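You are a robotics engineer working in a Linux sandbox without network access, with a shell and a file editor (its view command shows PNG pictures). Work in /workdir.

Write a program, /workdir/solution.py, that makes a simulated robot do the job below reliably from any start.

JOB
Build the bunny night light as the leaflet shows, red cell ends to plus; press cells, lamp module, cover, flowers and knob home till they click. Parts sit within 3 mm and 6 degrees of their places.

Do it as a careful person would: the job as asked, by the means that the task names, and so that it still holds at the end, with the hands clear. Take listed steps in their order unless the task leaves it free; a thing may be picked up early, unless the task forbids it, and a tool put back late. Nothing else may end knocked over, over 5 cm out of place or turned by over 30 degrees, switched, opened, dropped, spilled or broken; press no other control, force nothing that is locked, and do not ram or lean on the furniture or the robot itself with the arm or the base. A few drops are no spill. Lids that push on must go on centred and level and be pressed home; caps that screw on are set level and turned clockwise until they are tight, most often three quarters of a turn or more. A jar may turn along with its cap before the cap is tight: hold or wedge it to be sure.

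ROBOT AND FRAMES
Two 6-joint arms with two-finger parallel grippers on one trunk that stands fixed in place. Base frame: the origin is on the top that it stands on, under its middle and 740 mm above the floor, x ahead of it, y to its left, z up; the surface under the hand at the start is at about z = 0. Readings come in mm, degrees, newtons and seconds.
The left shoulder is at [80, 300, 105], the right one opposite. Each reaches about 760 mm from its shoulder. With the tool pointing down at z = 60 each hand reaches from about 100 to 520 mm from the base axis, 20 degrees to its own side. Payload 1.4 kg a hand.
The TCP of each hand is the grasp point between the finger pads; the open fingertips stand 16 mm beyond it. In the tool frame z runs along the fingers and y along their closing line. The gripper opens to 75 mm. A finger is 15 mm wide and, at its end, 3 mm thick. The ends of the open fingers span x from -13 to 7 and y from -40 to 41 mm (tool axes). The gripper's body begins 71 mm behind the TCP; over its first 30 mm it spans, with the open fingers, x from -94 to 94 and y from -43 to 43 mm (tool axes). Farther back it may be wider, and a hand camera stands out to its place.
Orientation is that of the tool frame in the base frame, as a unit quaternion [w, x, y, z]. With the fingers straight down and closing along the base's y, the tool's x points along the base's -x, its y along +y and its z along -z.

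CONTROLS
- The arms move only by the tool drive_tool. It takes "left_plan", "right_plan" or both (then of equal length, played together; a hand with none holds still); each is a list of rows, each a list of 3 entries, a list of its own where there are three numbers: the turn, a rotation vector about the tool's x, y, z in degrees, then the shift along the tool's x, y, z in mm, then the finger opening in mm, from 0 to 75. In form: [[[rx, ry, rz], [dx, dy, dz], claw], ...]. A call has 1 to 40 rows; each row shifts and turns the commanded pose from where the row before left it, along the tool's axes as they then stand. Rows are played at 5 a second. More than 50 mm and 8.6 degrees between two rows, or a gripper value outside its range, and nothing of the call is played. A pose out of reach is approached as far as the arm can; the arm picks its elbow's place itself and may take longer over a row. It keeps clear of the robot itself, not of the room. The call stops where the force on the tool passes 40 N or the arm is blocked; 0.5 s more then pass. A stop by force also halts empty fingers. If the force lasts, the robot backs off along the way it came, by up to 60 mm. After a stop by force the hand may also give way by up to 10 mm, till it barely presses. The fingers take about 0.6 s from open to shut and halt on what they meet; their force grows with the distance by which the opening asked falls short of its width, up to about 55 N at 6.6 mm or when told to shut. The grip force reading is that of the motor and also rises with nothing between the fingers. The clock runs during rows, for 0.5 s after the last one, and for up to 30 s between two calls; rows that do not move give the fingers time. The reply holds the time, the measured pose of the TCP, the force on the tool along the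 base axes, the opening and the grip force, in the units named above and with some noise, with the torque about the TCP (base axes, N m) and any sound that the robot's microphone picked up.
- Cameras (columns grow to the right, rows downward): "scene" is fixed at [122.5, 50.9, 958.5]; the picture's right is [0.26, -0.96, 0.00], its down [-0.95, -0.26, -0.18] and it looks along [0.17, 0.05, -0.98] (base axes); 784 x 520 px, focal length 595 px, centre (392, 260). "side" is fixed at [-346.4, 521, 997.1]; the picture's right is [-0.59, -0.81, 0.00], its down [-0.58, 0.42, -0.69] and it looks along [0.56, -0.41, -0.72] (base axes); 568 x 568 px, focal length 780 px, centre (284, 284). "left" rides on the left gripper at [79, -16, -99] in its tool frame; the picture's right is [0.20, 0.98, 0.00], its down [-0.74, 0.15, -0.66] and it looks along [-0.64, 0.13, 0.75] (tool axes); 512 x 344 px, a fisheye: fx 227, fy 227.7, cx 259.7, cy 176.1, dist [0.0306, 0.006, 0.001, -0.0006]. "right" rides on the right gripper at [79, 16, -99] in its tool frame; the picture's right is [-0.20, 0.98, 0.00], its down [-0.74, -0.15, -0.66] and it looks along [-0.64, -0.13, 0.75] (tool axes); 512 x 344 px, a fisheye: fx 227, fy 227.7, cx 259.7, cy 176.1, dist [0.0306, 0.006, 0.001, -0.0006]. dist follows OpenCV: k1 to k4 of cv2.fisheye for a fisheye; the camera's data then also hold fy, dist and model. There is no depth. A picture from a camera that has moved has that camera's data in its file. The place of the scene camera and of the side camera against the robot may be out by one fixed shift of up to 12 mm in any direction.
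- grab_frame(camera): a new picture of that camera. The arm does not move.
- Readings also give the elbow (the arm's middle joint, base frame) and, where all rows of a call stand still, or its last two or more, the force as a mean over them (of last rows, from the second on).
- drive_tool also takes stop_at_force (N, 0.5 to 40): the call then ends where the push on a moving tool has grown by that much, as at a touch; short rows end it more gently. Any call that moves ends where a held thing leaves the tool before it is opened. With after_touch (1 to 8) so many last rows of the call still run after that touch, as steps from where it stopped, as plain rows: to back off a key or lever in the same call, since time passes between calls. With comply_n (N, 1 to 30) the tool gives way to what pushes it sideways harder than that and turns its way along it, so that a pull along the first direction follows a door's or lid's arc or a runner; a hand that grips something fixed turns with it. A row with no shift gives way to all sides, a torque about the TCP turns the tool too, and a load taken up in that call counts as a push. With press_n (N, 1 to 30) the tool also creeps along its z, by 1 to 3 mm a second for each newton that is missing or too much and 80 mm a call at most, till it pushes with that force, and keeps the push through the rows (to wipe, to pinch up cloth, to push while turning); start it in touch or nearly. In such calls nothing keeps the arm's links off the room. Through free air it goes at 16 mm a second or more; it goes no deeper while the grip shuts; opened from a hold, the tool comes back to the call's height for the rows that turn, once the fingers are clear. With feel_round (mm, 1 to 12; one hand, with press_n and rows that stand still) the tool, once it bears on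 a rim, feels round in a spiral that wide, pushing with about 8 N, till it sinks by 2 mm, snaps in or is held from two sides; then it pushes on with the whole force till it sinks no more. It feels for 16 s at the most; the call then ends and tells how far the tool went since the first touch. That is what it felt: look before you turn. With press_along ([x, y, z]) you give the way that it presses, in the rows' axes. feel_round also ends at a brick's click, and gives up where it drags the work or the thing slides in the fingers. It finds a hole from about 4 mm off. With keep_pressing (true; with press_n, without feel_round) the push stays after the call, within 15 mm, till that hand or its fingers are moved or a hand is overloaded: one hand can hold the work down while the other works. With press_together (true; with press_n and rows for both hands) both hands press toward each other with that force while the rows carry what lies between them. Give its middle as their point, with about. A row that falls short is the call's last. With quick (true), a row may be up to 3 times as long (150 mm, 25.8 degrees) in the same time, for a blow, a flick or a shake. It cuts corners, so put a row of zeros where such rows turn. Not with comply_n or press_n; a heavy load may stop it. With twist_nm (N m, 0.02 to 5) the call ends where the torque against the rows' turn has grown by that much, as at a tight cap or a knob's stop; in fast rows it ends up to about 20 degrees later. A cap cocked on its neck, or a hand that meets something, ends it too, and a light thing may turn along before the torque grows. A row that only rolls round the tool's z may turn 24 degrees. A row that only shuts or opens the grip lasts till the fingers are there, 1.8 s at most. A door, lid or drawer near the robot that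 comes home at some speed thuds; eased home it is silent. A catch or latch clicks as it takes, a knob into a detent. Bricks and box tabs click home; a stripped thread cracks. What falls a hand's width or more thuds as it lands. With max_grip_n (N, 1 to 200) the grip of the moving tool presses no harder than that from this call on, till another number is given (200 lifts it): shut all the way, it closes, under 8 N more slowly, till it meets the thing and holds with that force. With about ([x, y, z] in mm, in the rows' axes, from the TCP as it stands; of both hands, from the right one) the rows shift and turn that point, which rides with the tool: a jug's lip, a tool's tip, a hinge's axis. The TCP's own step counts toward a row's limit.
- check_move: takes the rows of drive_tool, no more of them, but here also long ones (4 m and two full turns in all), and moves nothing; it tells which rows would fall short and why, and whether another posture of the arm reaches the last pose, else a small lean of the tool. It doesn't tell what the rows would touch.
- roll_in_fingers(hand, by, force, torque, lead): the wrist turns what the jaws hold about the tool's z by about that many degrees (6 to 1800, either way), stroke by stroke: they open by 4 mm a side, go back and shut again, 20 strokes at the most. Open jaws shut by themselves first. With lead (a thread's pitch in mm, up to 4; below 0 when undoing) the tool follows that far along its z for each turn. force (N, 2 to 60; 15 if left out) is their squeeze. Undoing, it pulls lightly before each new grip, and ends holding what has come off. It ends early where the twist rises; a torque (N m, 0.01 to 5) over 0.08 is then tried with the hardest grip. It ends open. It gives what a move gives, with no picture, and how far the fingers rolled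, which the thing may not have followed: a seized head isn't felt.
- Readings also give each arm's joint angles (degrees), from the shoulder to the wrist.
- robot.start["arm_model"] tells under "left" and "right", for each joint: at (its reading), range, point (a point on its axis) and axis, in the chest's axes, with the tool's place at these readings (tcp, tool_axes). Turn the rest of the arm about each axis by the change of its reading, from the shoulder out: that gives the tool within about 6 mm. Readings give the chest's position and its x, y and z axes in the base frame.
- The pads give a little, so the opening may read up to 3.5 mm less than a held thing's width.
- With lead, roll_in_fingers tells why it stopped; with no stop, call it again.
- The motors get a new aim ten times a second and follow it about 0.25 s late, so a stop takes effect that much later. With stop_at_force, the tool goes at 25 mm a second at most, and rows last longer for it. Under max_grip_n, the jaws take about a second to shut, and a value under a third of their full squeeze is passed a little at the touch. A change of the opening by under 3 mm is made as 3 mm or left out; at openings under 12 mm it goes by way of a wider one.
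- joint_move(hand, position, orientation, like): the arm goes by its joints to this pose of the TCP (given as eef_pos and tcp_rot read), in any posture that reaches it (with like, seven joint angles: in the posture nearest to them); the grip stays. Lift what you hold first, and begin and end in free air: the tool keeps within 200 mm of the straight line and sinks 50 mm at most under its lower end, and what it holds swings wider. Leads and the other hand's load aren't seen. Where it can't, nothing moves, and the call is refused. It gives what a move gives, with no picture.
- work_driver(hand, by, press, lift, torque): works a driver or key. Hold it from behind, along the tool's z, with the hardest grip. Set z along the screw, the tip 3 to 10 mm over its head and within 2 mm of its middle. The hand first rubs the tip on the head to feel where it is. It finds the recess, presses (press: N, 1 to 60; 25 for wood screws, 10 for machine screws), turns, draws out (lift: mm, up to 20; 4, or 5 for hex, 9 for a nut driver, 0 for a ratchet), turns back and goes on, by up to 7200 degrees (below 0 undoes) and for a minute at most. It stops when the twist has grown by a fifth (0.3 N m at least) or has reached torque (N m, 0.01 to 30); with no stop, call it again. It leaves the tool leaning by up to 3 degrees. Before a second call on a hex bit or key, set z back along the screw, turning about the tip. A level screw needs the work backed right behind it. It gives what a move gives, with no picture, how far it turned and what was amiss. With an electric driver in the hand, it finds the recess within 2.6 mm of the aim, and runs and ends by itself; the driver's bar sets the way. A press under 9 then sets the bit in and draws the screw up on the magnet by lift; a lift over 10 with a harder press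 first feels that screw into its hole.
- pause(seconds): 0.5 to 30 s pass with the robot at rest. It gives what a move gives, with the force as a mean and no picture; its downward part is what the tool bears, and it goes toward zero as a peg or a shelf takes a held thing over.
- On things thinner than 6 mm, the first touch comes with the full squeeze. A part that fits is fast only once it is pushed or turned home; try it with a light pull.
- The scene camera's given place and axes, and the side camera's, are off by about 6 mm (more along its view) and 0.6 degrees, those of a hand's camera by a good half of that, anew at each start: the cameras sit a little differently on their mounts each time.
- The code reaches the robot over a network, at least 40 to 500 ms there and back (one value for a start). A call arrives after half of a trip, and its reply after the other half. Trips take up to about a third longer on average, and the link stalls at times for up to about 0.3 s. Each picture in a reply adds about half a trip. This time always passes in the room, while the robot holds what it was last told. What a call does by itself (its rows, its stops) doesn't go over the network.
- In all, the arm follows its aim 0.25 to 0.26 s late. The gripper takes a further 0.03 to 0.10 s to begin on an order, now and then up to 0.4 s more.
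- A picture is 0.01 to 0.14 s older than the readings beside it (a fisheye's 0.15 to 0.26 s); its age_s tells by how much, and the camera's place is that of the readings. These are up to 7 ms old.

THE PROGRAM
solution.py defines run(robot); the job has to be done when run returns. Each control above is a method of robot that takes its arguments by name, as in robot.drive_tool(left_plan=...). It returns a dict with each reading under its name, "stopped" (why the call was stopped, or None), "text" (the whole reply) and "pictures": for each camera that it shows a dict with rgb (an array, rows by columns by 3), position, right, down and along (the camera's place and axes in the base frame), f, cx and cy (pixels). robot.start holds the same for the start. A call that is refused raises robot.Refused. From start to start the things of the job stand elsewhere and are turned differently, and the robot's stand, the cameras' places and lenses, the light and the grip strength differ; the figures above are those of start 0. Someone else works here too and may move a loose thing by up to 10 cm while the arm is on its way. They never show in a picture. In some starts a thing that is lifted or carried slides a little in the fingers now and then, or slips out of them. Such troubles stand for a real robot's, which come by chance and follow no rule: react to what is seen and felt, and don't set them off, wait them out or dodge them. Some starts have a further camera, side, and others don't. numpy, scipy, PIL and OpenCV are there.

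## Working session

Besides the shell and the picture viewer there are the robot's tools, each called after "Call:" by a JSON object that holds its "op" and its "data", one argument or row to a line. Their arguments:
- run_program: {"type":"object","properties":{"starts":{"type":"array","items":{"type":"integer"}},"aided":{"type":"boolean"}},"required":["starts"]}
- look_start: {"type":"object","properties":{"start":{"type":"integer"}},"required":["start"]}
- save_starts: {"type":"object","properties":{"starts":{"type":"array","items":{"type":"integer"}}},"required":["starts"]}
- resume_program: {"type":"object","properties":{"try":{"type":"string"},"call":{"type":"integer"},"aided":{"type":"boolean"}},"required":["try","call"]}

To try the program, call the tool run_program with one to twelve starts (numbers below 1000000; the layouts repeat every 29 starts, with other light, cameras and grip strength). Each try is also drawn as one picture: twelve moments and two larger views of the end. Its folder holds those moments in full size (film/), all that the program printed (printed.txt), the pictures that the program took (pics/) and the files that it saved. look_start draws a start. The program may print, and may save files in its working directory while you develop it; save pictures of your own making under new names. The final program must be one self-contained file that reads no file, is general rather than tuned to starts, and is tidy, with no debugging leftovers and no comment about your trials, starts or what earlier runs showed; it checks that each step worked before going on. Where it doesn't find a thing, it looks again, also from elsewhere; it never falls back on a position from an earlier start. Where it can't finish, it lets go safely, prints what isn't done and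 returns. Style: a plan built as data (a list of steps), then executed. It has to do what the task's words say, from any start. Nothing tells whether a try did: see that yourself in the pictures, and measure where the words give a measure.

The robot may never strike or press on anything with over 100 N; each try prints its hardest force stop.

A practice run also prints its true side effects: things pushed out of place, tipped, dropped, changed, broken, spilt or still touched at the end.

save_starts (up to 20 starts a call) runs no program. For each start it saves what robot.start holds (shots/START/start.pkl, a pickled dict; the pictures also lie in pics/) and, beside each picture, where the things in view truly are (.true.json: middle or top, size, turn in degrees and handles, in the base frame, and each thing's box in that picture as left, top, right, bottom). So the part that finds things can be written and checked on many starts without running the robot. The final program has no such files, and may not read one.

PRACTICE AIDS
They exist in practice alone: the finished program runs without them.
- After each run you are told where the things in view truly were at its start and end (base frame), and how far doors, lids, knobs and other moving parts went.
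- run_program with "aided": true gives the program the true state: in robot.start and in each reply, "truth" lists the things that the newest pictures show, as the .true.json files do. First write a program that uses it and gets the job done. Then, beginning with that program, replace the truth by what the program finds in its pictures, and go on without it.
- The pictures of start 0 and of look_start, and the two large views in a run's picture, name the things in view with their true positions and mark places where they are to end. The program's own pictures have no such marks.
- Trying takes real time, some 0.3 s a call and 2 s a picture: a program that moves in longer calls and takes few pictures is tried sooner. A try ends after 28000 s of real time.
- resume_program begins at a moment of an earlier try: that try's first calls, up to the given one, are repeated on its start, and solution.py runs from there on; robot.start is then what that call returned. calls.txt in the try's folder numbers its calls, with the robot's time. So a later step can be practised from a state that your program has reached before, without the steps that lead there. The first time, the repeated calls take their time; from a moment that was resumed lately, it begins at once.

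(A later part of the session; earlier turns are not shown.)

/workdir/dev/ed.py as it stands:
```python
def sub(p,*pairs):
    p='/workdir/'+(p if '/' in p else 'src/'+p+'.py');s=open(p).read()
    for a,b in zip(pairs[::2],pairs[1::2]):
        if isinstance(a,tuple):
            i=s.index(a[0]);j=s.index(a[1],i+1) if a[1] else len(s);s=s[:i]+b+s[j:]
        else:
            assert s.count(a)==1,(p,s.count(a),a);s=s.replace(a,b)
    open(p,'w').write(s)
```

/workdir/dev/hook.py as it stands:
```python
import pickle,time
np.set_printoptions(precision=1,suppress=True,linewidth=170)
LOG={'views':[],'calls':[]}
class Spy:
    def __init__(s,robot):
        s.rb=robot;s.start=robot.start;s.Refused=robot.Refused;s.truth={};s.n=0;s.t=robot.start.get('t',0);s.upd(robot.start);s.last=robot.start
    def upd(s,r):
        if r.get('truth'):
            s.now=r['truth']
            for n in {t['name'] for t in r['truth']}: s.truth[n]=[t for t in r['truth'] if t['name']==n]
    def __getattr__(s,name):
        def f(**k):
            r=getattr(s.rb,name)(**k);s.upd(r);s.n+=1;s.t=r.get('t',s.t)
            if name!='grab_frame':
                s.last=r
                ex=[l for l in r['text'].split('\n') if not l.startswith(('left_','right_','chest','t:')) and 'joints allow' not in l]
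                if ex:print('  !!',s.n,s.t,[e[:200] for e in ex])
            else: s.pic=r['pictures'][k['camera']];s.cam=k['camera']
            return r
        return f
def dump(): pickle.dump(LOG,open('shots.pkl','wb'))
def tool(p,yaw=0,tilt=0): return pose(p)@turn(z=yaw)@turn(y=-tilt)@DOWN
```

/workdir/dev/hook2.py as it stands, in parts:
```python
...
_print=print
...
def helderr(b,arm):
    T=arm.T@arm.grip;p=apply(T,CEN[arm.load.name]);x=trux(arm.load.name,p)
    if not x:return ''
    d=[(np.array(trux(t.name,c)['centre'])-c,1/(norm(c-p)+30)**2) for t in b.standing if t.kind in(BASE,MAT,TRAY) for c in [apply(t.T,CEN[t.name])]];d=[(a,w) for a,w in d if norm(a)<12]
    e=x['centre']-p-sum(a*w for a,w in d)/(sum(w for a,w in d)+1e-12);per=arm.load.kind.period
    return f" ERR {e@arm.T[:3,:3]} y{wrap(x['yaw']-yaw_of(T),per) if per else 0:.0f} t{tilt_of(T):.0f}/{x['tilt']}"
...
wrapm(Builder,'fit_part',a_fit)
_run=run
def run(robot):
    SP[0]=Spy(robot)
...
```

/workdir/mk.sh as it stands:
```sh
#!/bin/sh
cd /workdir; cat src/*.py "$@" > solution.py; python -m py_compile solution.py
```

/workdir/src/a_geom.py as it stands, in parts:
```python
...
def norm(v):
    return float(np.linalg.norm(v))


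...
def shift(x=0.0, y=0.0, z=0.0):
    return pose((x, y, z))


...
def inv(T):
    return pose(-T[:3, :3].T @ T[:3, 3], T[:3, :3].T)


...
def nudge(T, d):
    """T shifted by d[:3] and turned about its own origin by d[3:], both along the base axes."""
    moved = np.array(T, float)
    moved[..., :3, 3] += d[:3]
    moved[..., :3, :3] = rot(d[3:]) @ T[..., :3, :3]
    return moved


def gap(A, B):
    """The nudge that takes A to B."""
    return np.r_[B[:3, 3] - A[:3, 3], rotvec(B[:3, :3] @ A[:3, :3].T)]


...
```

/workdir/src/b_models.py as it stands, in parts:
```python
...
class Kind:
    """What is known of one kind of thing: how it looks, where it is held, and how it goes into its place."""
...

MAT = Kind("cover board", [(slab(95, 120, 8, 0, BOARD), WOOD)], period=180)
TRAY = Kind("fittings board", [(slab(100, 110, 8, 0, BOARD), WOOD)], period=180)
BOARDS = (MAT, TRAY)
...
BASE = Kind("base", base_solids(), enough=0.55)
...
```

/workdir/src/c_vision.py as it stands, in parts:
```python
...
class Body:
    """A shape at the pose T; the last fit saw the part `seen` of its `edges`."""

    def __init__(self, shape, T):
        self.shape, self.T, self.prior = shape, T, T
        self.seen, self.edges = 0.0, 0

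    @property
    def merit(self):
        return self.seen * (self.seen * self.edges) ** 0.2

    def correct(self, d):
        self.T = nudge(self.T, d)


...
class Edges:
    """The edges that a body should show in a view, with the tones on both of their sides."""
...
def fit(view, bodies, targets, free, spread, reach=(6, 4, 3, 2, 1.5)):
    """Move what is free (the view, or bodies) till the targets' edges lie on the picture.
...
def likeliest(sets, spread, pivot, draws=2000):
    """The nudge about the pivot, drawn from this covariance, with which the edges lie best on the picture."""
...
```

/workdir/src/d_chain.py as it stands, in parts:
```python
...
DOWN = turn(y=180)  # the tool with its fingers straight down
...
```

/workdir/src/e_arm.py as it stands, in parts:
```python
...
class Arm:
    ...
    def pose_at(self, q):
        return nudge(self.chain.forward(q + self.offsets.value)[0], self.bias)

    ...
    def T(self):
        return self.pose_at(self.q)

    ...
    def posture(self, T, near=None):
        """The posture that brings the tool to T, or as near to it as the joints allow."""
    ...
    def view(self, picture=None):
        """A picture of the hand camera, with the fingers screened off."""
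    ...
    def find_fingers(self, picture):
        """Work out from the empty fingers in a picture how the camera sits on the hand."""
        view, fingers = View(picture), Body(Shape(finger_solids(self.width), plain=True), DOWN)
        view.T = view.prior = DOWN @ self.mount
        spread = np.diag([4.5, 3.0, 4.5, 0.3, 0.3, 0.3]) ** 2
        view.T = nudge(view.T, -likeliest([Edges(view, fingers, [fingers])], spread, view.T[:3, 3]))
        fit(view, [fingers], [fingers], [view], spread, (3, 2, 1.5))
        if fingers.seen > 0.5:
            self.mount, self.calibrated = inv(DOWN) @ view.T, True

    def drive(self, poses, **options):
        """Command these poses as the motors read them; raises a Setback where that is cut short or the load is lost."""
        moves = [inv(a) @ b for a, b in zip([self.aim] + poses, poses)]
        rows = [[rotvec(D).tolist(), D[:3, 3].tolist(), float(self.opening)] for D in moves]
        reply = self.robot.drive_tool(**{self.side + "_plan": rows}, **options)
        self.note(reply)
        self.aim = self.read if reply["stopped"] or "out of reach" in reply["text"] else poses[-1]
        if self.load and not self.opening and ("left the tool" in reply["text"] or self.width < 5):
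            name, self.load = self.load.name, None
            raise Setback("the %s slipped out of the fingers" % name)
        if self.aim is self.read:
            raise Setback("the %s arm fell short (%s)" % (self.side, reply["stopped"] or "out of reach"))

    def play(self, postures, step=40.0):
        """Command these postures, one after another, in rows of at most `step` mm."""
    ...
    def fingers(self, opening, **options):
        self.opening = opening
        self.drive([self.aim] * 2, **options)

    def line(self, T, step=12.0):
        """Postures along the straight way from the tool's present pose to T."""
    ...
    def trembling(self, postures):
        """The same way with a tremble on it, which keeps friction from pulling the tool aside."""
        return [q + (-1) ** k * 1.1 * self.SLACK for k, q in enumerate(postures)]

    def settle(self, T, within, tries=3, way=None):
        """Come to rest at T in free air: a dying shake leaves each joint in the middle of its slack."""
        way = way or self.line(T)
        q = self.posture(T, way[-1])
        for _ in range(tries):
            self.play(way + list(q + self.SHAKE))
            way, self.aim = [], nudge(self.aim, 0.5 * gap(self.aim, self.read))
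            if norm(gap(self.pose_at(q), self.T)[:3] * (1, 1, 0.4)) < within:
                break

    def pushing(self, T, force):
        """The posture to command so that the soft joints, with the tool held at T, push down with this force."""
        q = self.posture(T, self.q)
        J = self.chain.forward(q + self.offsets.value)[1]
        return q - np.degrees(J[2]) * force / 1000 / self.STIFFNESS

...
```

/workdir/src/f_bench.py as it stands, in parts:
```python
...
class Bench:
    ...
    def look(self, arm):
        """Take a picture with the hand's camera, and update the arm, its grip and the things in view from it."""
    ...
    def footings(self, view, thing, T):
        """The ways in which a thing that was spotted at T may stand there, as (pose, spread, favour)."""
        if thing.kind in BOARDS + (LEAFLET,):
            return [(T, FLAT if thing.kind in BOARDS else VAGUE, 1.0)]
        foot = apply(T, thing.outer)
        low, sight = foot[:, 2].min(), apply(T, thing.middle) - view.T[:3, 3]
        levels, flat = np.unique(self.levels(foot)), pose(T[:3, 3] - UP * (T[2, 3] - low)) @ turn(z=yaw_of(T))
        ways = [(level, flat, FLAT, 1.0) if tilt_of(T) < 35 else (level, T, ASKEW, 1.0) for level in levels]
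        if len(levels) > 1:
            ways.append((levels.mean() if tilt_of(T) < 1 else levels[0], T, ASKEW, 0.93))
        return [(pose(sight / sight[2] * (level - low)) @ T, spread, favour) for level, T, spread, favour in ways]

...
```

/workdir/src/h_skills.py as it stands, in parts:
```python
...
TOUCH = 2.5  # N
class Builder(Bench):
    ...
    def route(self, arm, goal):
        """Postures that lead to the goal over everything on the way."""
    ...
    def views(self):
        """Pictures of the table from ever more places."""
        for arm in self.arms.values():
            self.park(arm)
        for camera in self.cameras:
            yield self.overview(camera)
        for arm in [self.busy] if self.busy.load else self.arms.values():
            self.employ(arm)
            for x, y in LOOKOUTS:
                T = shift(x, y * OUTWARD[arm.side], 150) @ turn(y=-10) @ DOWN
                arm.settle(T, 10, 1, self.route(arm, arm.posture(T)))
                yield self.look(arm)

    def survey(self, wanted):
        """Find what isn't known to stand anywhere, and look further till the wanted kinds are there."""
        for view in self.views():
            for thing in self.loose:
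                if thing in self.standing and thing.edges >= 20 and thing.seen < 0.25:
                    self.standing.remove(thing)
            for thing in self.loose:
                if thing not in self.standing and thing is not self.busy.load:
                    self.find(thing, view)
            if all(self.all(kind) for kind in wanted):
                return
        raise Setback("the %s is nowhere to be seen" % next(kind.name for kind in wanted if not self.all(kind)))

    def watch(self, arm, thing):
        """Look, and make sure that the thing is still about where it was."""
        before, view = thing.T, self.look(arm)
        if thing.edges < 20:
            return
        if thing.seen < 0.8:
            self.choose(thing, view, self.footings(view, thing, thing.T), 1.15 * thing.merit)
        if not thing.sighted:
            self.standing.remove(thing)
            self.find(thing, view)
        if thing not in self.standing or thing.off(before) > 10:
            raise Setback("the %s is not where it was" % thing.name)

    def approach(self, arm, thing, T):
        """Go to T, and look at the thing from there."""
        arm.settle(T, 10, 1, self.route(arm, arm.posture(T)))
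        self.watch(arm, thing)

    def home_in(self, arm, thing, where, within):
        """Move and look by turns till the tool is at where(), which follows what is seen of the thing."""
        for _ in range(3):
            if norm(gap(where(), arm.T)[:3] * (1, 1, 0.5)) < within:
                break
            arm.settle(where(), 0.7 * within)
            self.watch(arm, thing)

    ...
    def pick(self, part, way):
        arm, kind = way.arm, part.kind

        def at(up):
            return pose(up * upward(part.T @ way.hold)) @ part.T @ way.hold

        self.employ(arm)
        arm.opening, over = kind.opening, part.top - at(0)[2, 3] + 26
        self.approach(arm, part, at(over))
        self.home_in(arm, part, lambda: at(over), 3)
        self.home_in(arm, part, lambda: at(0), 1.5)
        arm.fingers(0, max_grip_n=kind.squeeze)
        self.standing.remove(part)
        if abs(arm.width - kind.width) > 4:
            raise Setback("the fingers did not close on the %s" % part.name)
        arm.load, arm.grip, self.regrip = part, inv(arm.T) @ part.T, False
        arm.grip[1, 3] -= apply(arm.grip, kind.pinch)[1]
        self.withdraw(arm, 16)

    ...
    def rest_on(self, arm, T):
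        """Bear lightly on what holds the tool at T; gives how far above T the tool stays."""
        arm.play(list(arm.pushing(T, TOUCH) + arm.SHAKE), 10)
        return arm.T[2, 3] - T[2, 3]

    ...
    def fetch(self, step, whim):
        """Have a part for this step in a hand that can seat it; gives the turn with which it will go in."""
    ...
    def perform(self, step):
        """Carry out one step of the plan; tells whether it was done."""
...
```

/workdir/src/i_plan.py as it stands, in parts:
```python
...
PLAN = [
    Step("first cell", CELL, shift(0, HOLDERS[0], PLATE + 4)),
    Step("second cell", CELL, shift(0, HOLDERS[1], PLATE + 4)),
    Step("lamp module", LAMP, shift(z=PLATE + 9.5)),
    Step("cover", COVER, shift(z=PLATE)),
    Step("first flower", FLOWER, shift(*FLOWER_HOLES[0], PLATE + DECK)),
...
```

```bash
cd /workdir/dev && python - <<'E'
from ed import sub
sub('e_arm',('''        spread = np.diag([4.5, 3.0''','''    def drive'''),'''        axes = np.kron(np.eye(2), view.T[:3, :3])
        spread = axes @ np.diag([2.0, 2.0, 6.0, 0.35, 0.35, 0.35]) ** 2 @ axes.T
        view.T = nudge(view.T, -likeliest([Edges(view, fingers, [fingers])], spread, view.T[:3, 3], 5000))
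        fit(view, [fingers], [fingers], [view], spread, (4, 4, 3, 2, 2, 1.5, 1.5))
        if fingers.seen > 0.62:
            self.mount, self.calibrated = inv(DOWN) @ view.T, True

''',
('    def settle','    def pushing'),'''    def settle(self, T, within, tries=3, way=None, free=True):
        """Come to rest at T: a dying shake leaves each joint in the middle of its slack.

        Only where the tool is sure to be free does the miss that remains tell how the arm sags."""
        way = way or self.line(T)
        q = self.posture(T, way[-1])
        for _ in range(tries):
            self.play(way + list(q + self.SHAKE))
            way, self.aim = [], nudge(self.aim, 0.5 * free * gap(self.aim, self.read))
            if not free or norm(gap(self.pose_at(q), self.T)[:3] * (1, 1, 0.4)) < within:
                break

''')
sub('f_bench','''        if len(levels) > 1:
''','''        if len(levels) > 1 and thing.kind is not BASE:
''')
sub('b_models','period=180)\nTRAY','period=180, enough=0.55)\nTRAY','period=180)\nBOARDS','period=180, enough=0.55)\nBOARDS')
sub('h_skills','''        if thing.edges < 20:
            return
''','''        if thing.hidden:
            return
''','if thing in self.standing and thing.edges >= 20 and thing.seen < 0.25','if thing in self.standing and not (thing.sighted or thing.hidden)',
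'''        arm.settle(T, 10, 1, self.route(arm, arm.posture(T)))
        self.watch''','''        arm.settle(T, 3, 3, self.route(arm, arm.posture(T)))
        self.watch''',
'''        self.home_in(arm, part, lambda: at(0), 1.5)
''','''        for _ in range(2):
            arm.settle(at(0), 0, free=False)
            self.watch(arm, part)
            if norm(gap(at(0), arm.T)[:2]) < 2:
                break
''')
sub('f_bench','''    @property
    def top(''','''    @property
    def hidden(self):
        return self.edges < max(15, self.radius)

    @property
    def top(''')
sub('dev/hook2.py','_run=run\n','''def _ids():return {n:o for n,o in globals().items() if isinstance(o,Kind) or (isinstance(o,type) and o.__module__==Kind.__module__)}|{'robot':SP[0]}
def save(b):
    ids={id(o):n for n,o in _ids().items()}
    class P(pickle.Pickler):
        def persistent_id(s,o):return ids.get(id(o))
    P(open(f'state{SP[0].n}.pkl','wb')).dump((b,SP[0].n,SP[0].truth))
def load(path):
    ids=_ids()
    class U(pickle.Unpickler):
        def persistent_load(s,n):return ids[n]
    b,SP[0].n,SP[0].truth=U(open('/workdir/runs/'+path,'rb')).load();return b
_run=run
''')
E
cat > e7.py <<'E'
def stir(b,arm,at,up,radii,force,per=8,trem=True):
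    way=[arm.pushing(shift(r*np.cos(k*2*np.pi/per),r*np.sin(k*2*np.pi/per))@at(up),force) for k,r in enumerate(radii)]
    arm.play((arm.trembling(way) if trem else way)+list(arm.pushing(at(up),TOUCH)+arm.SHAKE[3:]))
def hover(b,step):
    seat=step.seat@b.fetch(step,0);arm=b.busy;b.seat_=seat;T=shift(z=step.kind.clear+8)@b.base.T@seat@inv(arm.grip);b.approach(arm,b.base,T);save(b)
def trial(b,aside,f,name):
    arm=b.busy;kind=arm.load.kind
    def at(up):return shift(*aside,up)@b.base.T@b.seat_@inv(arm.grip)
    def now():return gap(b.base.T@b.seat_,arm.T@arm.grip)[:3]
    arm.settle(at(kind.entry+3.5),.5,2);b.rest_on(arm,at(kind.entry));a=now();f(arm,at);_print(name,aside,a,'->',now())
    arm.play(arm.trembling([arm.posture(at(u),arm.q) for u in np.linspace(now()[2],kind.entry+6,6)]),8)
def _run(robot):
    b=Builder(robot);b.perform(PLAN[3]);hover(b,PLAN[7]);arm=b.busy
    b.home_in(arm,b.base,lambda:shift(z=16)@b.base.T@b.seat_@inv(arm.grip),1)
    for name,f in(('r3 f1',lambda arm,at:stir(b,arm,at,10,np.linspace(1,3.5,21),1.,7)),('r5 f2',lambda arm,at:stir(b,arm,at,10,np.linspace(2,6,21),2.,7))):
        for aside in((2.2,0),(0,2.2),(-2.2,0),(0,-2.2)):trial(b,aside,f,name)
    b.look(arm);_print(helderr(b,arm))
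E
cd .. && ./mk.sh dev/hook.py dev/hook2.py dev/e7.py
```

```text
(no output)
```

Call:
{"op": "run_program", "data": {
  "starts": [7],
  "aided": true
}}

```text
start 7: the program ran to its end; ended at 133 s after 47 calls; force stops 0; side effects: none; picture: runs/017_start7/film.png
truly, at the start (base frame, mm): night light base middle [260.0, 7.0, 29.0], turned 105.0 degrees; yellow diffuser middle [387.0, -229.0, 27.0], turned -81.0 degrees; hollow bunny shade middle [273.0, 186.0, 47.0], turned 101.0 degrees; battery cell middle [296.0, -139.0, 16.0], turned -83.0 degrees; battery cell middle [340.0, -134.0, 16.0], turned -83.0 degrees; lamp module middle [322.0, -232.0, 25.0], turned -83.0 degrees; green lamp cover middle [385.0, 254.0, 32.0], turned -83.0 degrees; wooden dimmer knob middle [396.0, -163.0, 18.0], turned -83.0 degrees; pink flower peg middle [447.0, -116.0, 16.0], turned -83.0 degrees; pink flower peg middle [453.0, -171.0, 16.0], turned -83.0 degrees; pink flower peg middle [460.0, -226.0, 16.0], turned -83.0 degrees; night light cover board middle [336.0, 248.0, 5.0], turned -83.0 degrees; night light fittings board middle [377.0, -185.0, 6.0], turned -83.0 degrees; night light leaflet middle [628.0, 36.0, 133.0], turned -90.0 degrees
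truly, at the end (base frame, mm): night light base middle [260.0, 7.0, 29.0], turned 105.0 degrees; yellow diffuser middle [387.0, -229.0, 27.0], turned -81.0 degrees; hollow bunny shade middle [273.0, 186.0, 47.0], turned 101.0 degrees; battery cell middle [296.0, -139.0, 16.0], turned -83.0 degrees; battery cell middle [340.0, -134.0, 16.0], turned -83.0 degrees; lamp module middle [322.0, -232.0, 25.0], turned -83.0 degrees; green lamp cover middle [260.0, 7.0, 37.0], turned 105.0 degrees; wooden dimmer knob middle [385.0, -108.0, 18.0], turned -82.0 degrees; pink flower peg middle [447.0, -116.0, 16.0], turned -83.0 degrees; pink flower peg middle [453.0, -171.0, 16.0], turned -83.0 degrees; pink flower peg middle [460.0, -226.0, 16.0], turned -83.0 degrees; night light fittings board middle [377.0, -185.0, 6.0], turned -83.0 degrees; night light leaflet middle [628.0, 36.0, 133.0], turned -90.0 degrees; night light cover board middle [336.0, 248.0, 5.0], turned -83.0 degrees
CRASH   File "solution.py", line 1392, in pick
    self.approach(arm, part, at(over))
  File "solution.py", line 1370, in approach
    self.watch(arm, thing)
  File "solution.py", line 1365, in watch
    raise Setback("the %s is not where it was" % thing.name)
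<run_path>.Setback: the knob is not where it was
```

```bash
cd /workdir && ls src dev runs && cat mk.sh && wc -l src/* && cat src/a_geom.py src/b_models.py
```

```text
dev:
base0.py
base1.pkl
base1.py
base2.py
base3.pkl
base3.py
base4.py
bun0.py
bun1.pkl
bun1.py
bun2.py
bun3.pkl
bun3.py
bun4.pkl
bun4.py
bun5.pkl
bun5.py
cal.py
det0.py
det1.py
e1.py
e2.py
e3.py
e4.py
e5.py
e6.py
e7.py
ed.py
err1.py
err2.py
err3.py
err4.py
err5.py
fing.pkl
fing.py
fing2.py
fing3.py
fit1.pkl
fit1.py
fit2.pkl
fit2.py
fr.py
fr2.py
gt.py
gt_010.pkl
gt_011_start0.pkl
gt_011_start1.pkl
gt_011_start2.pkl
gt_011_start7.pkl
head0.py
head1.py
hook.py
hook2.py
kin.py
kn0.py
kn1.py
lay.py
leaf.py
lf1.py
lib.py
m0.png
m1.png
m2.png
m3.png
m4.png
mont.py
o1
o2
ov1.py
plan0.py
scn.pkl
scn.py
sh.py
t.py
t2.py
thr.py
tr.py
u.py
v.png
v2.png
v21.png
v23.png
v5.png

runs:
003_start0
004_start0
005_start0
005_start12
005_start9
006_start0
007_start0
008_start0
009_start0
010_start0
011_start0
011_start1
011_start2
011_start7
012_start11
012_start13
012_start14
012_start17
012_start21
012_start22
012_start23
012_start24
012_start26
012_start4
012_start5
012_start8
013_start0
013_start3
014_start0
015_start13
015_start24
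016_start1
016_start3
017_start7

src:
a_geom.py
b_models.py
c_vision.py
d_chain.py
e_arm.py
f_bench.py
g_ways.py
h_skills.py
i_plan.py
#!/bin/sh
cd /workdir; cat src/*.py "$@" > solution.py; python -m py_compile solution.py
  203 src/a_geom.py
  134 src/b_models.py
  279 src/c_vision.py
   81 src/d_chain.py
  191 src/e_arm.py
  271 src/f_bench.py
  120 src/g_ways.py
  246 src/h_skills.py
   37 src/i_plan.py
 1562 total
import copy
import functools
import itertools
from dataclasses import dataclass

import cv2
import numpy as np
from scipy.spatial import ConvexHull

# ----------------------------------------------------------------------------
# Geometry. Poses are 4x4 matrices; lengths are in mm, angles in degrees.
# ----------------------------------------------------------------------------

UP = np.array([0.0, 0.0, 1.0])


def norm(v):
    return float(np.linalg.norm(v))


def unit(v):
    v = np.asarray(v, float)
    return v / np.maximum(np.linalg.norm(v, axis=-1, keepdims=True), 1e-12)


def wrap(angle, period=360.0):
    return (angle + period / 2) % period - period / 2


def rot(vector):
    """The rotation matrix of a rotation vector."""
    return cv2.Rodrigues(np.radians(np.asarray(vector, float)))[0]


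def rotvec(R):
    """The rotation vector of a rotation matrix."""
    v = np.array([R[2, 1] - R[1, 2], R[0, 2] - R[2, 0], R[1, 0] - R[0, 1]]) / 2
    s, c = norm(v), (np.trace(R[:3, :3]) - 1) / 2
    if s < 1e-4 and c < 0:
        return np.degrees(cv2.Rodrigues(np.ascontiguousarray(R[:3, :3]))[0].ravel())
    return np.degrees(v * (np.arctan2(s, c) / s if s > 1e-9 else 1.0))


def pose(p=(0, 0, 0), R=None):
    T = np.eye(4)
    T[:3, 3] = p
    if R is not None:
        T[:3, :3] = R
    return T


def shift(x=0.0, y=0.0, z=0.0):
    return pose((x, y, z))


def turn(x=0.0, y=0.0, z=0.0):
    return pose(R=rot((x, y, z)))


def inv(T):
    return pose(-T[:3, :3].T @ T[:3, 3], T[:3, :3].T)


def apply(T, points):
    if T.ndim > 2:
        return points @ np.swapaxes(T[..., :3, :3], -1, -2) + T[..., None, :3, 3]
    return np.asarray(points, float) @ T[:3, :3].T + T[:3, 3]


def nudge(T, d):
    """T shifted by d[:3] and turned about its own origin by d[3:], both along the base axes."""
    moved = np.array(T, float)
    moved[..., :3, 3] += d[:3]
    moved[..., :3, :3] = rot(d[3:]) @ T[..., :3, :3]
    return moved


def gap(A, B):
    """The nudge that takes A to B."""
    return np.r_[B[:3, 3] - A[:3, 3], rotvec(B[:3, :3] @ A[:3, :3].T)]


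def lever(offset):
    """The matrix that turns a nudge about one point into the same nudge about a point this far from it."""
    matrix = np.eye(6)
    matrix[:3, 3:] = np.radians(np.cross(np.eye(3), offset)).T
    return matrix


def yaw_of(T):
    return float(np.degrees(np.arctan2(T[1, 0] - T[0, 1], T[0, 0] + T[1, 1])))


def tilt_of(T):
    return float(np.degrees(np.arccos(np.clip(T[2, 2], -1, 1))))


def upward(T):
    """The direction nearest to straight up that is square to a pose's y axis."""
    return unit(UP - T[2, 1] * T[:3, 1])


def from_quaternion(q):
    w, v = q[0], np.array(q[1:], float)
    return rot(unit(v) * 2 * np.degrees(np.arctan2(norm(v), w)))


# ----------------------------------------------------------------------------
# Shapes: every thing is a set of coloured convex solids.
# ----------------------------------------------------------------------------

def box(x, y, z):
    return np.array(list(itertools.product(x, y, z)), float)


def lathe(profile, x=0.0, y=0.0, n=24):
    """A solid of revolution about z, from (radius, height) pairs."""
    a = np.arange(n) * 2 * np.pi / n
    grow = 1 + (np.pi / n) ** 2 / 3
    return np.vstack([np.c_[x + grow * r * np.cos(a), y + grow * r * np.sin(a), np.full(n, z)]
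                      for r, z in profile])


def rod(r, z0, z1, x=0.0, y=0.0, n=24):
    return lathe([(r, z0), (r, z1)], x, y, n)


def slab(hx, hy, r, z0, z1):
    """A plate with rounded corners."""
    a = np.radians(np.linspace(0, 90, 6))
    return np.array([(sx * (hx - r + r * np.cos(t)), sy * (hy - r + r * np.sin(t)), z)
                     for sx in (-1, 1) for sy in (-1, 1) for t in a for z in (z0, z1)])


def egg(centre, radii, lean=(0, 0, 0), n=160):
    k = np.arange(n) + 0.5
    z, a = 1 - 2 * k / n, k * np.pi * (3 - 5 ** 0.5)
    ball = np.c_[np.sqrt(1 - z * z) * np.cos(a), np.sqrt(1 - z * z) * np.sin(a), z] * (1 + 2.0 / n)
    return ball * radii @ rot(lean).T + centre


def stroke(a, b, width, z0, z1):
    """A flat bar from a to b."""
    a, b = np.array(a, float), np.array(b, float)
    side = unit([a[1] - b[1], b[0] - a[0]]) * width / 2
    return np.array([(*(p + s * side), z) for p in (a, b) for s in (-1, 1) for z in (z0, z1)])


class Shape:
    """Convex solids, each given as (corner points, colour); a colour of None only hides what is behind."""

    def __init__(self, solids, plain=False):
        self.plain = plain  # its shading shows no edges
        self.solids, ends, faces, owner = [], [], [], []
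        for k, (points, colour) in enumerate(solids):
            hull = ConvexHull(points)
            planes = hull.equations[np.unique(hull.equations.round(4), axis=0, return_index=True)[1]]
            centre = (points.min(0) + points.max(0)) / 2
            self.solids.append((planes, centre, np.linalg.norm(points - centre, axis=1).max(), colour))
            i, j = np.nonzero(hull.neighbors > np.arange(len(hull.simplices))[:, None])
            pair = np.stack([hull.equations[i], hull.equations[hull.neighbors[i, j]]], 1)
            real = (pair[:, 0, :3] * pair[:, 1, :3]).sum(1) < 1 - 1e-7
            ends.append(points[np.c_[hull.simplices[i, (j + 1) % 3], hull.simplices[i, (j + 2) % 3]]][real])
            faces.append(pair[real])
            owner.append(np.full(real.sum(), k))
        self.ends, self.faces, self.owner = np.vstack(ends), np.vstack(faces), np.concatenate(owner)
        self.sharp = (self.faces[:, 0, :3] * self.faces[:, 1, :3]).sum(1) < 0.6
        self.points = np.vstack([points for points, _ in solids])

    def outline(self, eye, step):
        """Points, tangents and solids of the edges that face the eye, `step` radians apart."""
        front = self.faces[..., :3] @ eye + self.faces[..., 3] > 0
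        keep = (front[:, 0] != front[:, 1]) | (front[:, 0] & self.sharp)
        a, b = self.ends[keep, 0], self.ends[keep, 1]
        length = np.linalg.norm(unit(b - eye) - unit(a - eye), axis=1) + 1e-12
        total = np.cumsum(length)
        s = np.arange(step / 2, total[-1], step)
        i = np.searchsorted(total, s)
        return b[i] + (a - b)[i] * ((total[i] - s) / length[i])[:, None], unit(b - a)[i], self.owner[keep][i]

    def cast(self, eye, rays):
        """For each ray: the distance to the first solid that it meets, that solid, and its normal there."""
        depth, which, normal = np.full(len(rays), np.inf), np.full(len(rays), -1), np.zeros((len(rays), 3))
        for k, (planes, centre, radius, _) in enumerate(self.solids):
            along = rays @ (centre - eye)
            near = np.nonzero((norm(centre - eye) ** 2 - along ** 2 < radius ** 2) & (along > -radius))[0]
            if not len(near):
                continue
            slope = rays[near] @ planes[:, :3].T
            t = -(planes[:, :3] @ eye + planes[:, 3]) / np.where(slope == 0, 1e-12, slope)
            entries = np.where(slope < 0, t, -np.inf)
            face = entries.argmax(1)
            t_in = entries[np.arange(len(near)), face]
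            hit = (t_in > 0) & (t_in < np.where(slope < 0, np.inf, t).min(1)) & (t_in < depth[near])
            depth[near[hit]], which[near[hit]], normal[near[hit]] = t_in[hit], k, planes[face[hit], :3]
        return depth, which, normal

    def from_above(self, T, places):
        """With the shape at T: the height of its top over each place (-inf beside it), and the solid there."""
        eye = T[:3, 3] + 1e5 * UP
        rays = unit(np.c_[places.reshape(-1, 2), np.zeros(places.size // 2)] - eye)
        depth, which, _ = self.cast(apply(inv(T), eye), rays @ T[:3, :3])
        return (eye[2] + depth * rays[:, 2]).reshape(places.shape[:-1]), which.reshape(places.shape[:-1])


# ----------------------------------------------------------------------------
# The kit. A thing's origin is the middle of the face that it stands on.
# ----------------------------------------------------------------------------

WHITE, BLACK, STEEL, WOOD = (220, 220, 219), (52, 55, 60), (190, 190, 194), (190, 165, 127)
RED, BLUE, PINK, GOLD = (205, 62, 58), (75, 105, 145), (220, 141, 172), (222, 190, 100)
GREEN, DARK_GREEN, STALK, SHADOW = (92, 138, 86), (35, 100, 57), (25, 60, 22), (12, 26, 5)

PLATE = 14.0  # the height of the base's plate
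DECK = 32.0  # the height of the cover's top
NECK = 45.5  # and of its neck
BOARD = 9.0  # the height of the boards that the parts come on
HOLDERS = (31.0, -31.0)
SHAFT = (48.0, -34.2)
FLOWER_HOLES = ((-52.0, -36.1), (-19.0, -43.2), (14.0, -43.2))


def base_solids():
    solids = []
    for y in HOLDERS:
        wide = (y - 10.4, y + 10.4)
        solids += [(box((-29.8, 29.8), wide, (0, 4)), BLACK), (box((-48.9, -39.9), (y - 1.1, y + 1.1), (0, 0.2)), BLACK)]
        for s in (-1, 1):
            solids.append((box((s * 26.05, s * 29.8), wide, (0, 16)), BLACK))
            solids += [(box((s * 16.2, s * 21.9), (y + t * 7.6, y + t * 10.25), (0, 11)), BLACK) for t in (-1, 1)]
    for x, y in ((44.5, 31.1), (36.9, -46.75)):
        solids += [(box((x - a, x + a), (y - b, y + b), (0, 0.2)), RED) for a, b in ((4.5, 1.1), (1.1, 4.5))]
    solids += [(stroke((-34.15, 0), end, 1.3, 0.5, 0.8), BLACK) for end in ((-30.3, 25), (-30.3, -25), (-12, 0))]
    solids += [(stroke((37.2, 20), (36.2, -18), 1.3, 0.5, 0.8), RED),
               (box((-12.8, 12.8), (-9.3, 9.3), (0, 9.7)), BLACK),
               (box((-6.7, 6.7), (-6.7, 6.7), (0, 11.6)) + (*SHAFT, 0), BLUE),
               (rod(2.8, 11.6, 44, *SHAFT, n=12), STEEL),
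               (slab(75, 60, 16, -PLATE, 0), WHITE)]
    return [(points + (0, 0, PLATE), colour) for points, colour in solids]


def cover_solids():
    holes = [(rod(3.4, DECK, DECK + 0.05, x, y, 16), SHADOW) for x, y in FLOWER_HOLES]
    return holes + [(rod(5.6, DECK, DECK + 0.05, *SHAFT, n=16), SHADOW), (slab(74, 59, 14.4, 0, DECK), GREEN),
                    (rod(19.7, DECK, NECK), GREEN), (rod(13.65, NECK, NECK + 0.05), SHADOW)]


def cell_solids():
    parts = ((6.8, -24.8, 8.9, 24, BLACK), (6.8, 8.9, 23.7, 24, RED), (2.6, 23.7, 25, 12, STEEL))
    return [(rod(r, a, b, n=n)[:, [2, 0, 1]] + (0, 0, 7), colour) for r, a, b, n, colour in parts]


def lamp_solids():
    return [(box((-13, 13), (-9.4, 9.4), (0, 2.4)), DARK_GREEN), (rod(8.1, 2.4, 29.8), WHITE),
            (egg((0, 0, 32.5), (5.0, 5.0, 5.7), n=100), GOLD)]


def flower_solids():
    petals = [(rod(4.2, 12.5, 19.5, 6.9 * np.cos(a), 6.9 * np.sin(a), 12), PINK) for a in np.arange(6) * np.pi / 3]
    return petals + [(rod(7, 12.5, 19.5, n=12), PINK), (lathe([(3.7, 19.5), (2.9, 21.4), (1.1, 22.7)], n=12), GOLD),
                     (rod(5.6, 0, 1.5, n=16), STALK), (rod(2.5, 1.5, 12.5, n=12), STALK)]


def knob_solids():
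    return [(lathe([(10.9, 0), (10.9, 13.4), (9.6, 16.7)]), (210, 188, 150))]


def diffuser_solids():
    return [(lathe([(12.9, 0), (12.9, 31.7), (11.3, 34.5)]), (215, 205, 130))]


def bunny_solids():
    """Its origin is the middle of the hollow in its sole."""
    body = np.vstack([egg((-3.3, 0.1, 13.1), (28.6, 22.2, 25.3), (-4, -27, 13), 200),
                      lathe([(1, 0)]) * (22.2, 18.2, 1) + (-2.7, 0, 0)])
    limbs = (((-26.1, -0.6, 39.4), (19.6, 17.9, 16.3), (0, -14, 4)),  # head
             ((19.9, 3.3, 17.6), (7.9, 8.0, 8.1), (0, 0, 0)),  # tail
             ((-11.2, -2.9, 62.2), (8.6, 6.5, 15.1), (1, -1, 9)),  # ears
             ((-6.5, 5.8, 58.8), (5.2, 8.4, 9.2), (7, 32, -23)),
             ((0.9, 2.2, 61.2), (7.6, 11.6, 2.0), (0, 34, 33)),
             ((-21.1, 13.3, 5.1), (13.2, 8.2, 8.3), (-2, -7, -8)),  # feet
             ((-20.1, -13.8, 4.2), (14.7, 9.2, 8.7), (-15, -2, 14)),
             ((-27.5, 7.1, 18.5), (8.0, 4.4, 4.4), (0, 0, 0)),  # paws
             ((-28.7, -10.0, 17.0), (7.4, 3.4, 5.0), (0, 0, 0)))
    fur = [body] + [egg(*limb, int(8 * max(limb[1]))) for limb in limbs]
    spots = (((-37.0, 12.5, 43.5), 2.5, (25, 25, 25)), ((-37.2, -13.7, 43.5), 2.5, (25, 25, 25)),
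             ((-45.7, -1.1, 38.9), 2.0, (205, 95, 115)))
    return ([(np.maximum(points, (-np.inf, -np.inf, 0)), (200, 200, 200)) for points in fur]
            + [(egg(centre, radius, n=30), colour) for centre, radius, colour in spots])


def finger_solids(opening):
    """Both fingers, in the tool's frame."""
    cuts = ((16, -5, 6, 0, 2.4), (-9.2, -27.5, 5.8, 0.6, 7.2), (-45, -54.4, 5.6, 2.2, 22.2))
    return [(np.vstack([box((far, near), (s * (opening / 2 + inner), s * (opening / 2 + outer)), (z,))
                        for z, far, near, inner, outer in pair]), (34, 34, 34))
            for s in (-1, 1) for pair in zip(cuts, cuts[1:])]


@dataclass(eq=False)
class Kind:
    """What is known of one kind of thing: how it looks, where it is held, and how it goes into its place."""
    name: str
    solids: list
    period: float = 360.0  # it is the same after this turn; 0: it is round
    plain: bool = False  # its shading shows no edges
    enough: float = 0.45  # it is there if this share of its edges is seen
    pinch: tuple = (0, 0, 0)  # the point between the pads
    past: float = 5.0  # how far the fingertips go past that point
    sides: tuple = tuple(range(0, 360, 15))  # the turns of the hand with which it can be held
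    width: float = 0.0  # between the pads
    squeeze: float = 200.0
    clear: float = 0.0  # this far above its place it is free of the night light
    entry: float = 0.0  # this far above its place it meets its seat
    clicks: bool = True

    @property
    def opening(self):
        """How wide the fingers open to take it."""
        return min(75.0, 1.2 * self.width + 16)


MAT = Kind("cover board", [(slab(95, 120, 8, 0, BOARD), WOOD)], period=180, enough=0.55)
TRAY = Kind("fittings board", [(slab(100, 110, 8, 0, BOARD), WOOD)], period=180, enough=0.55)
BOARDS = (MAT, TRAY)
LEAFLET = Kind("leaflet", [(apply(shift(y=-76) @ turn(x=60), box((-211, 211), (0, 306), (0, 1))), (190, 190, 190))], plain=True)
BASE = Kind("base", base_solids(), enough=0.55)
CELL = Kind("cell", cell_solids(), pinch=(0, 0, 7), past=4.5, sides=(0, 180), width=13.5, clear=20, entry=8)
LAMP = Kind("lamp module", lamp_solids(), period=180, pinch=(0, 0, 20), past=6, width=15.5, clear=12, entry=7)
COVER = Kind("cover", cover_solids(), enough=0.55, pinch=(0, 0, 39), width=39.5, clear=56, entry=7)
FLOWER = Kind("flower", flower_solids(), period=60, pinch=(0, 0, 16), past=7, sides=tuple(range(0, 360, 60)),
              width=21, clear=11, entry=6)
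KNOB = Kind("knob", knob_solids(), period=0, enough=0.38, pinch=(0, 0, 10), width=21.5, clear=16, entry=11)
DIFFUSER = Kind("diffuser", diffuser_solids(), period=0, plain=True, enough=0.38, pinch=(0, 0, 26), past=6, width=25.5,
                squeeze=12, clear=22, entry=13.5, clicks=False)
BUNNY = Kind("bunny", bunny_solids(), plain=True, pinch=(-2, 0.2, 16), past=7, sides=(0, 180, 15, -15), width=45,
             squeeze=15, clear=32, entry=21, clicks=False)
```

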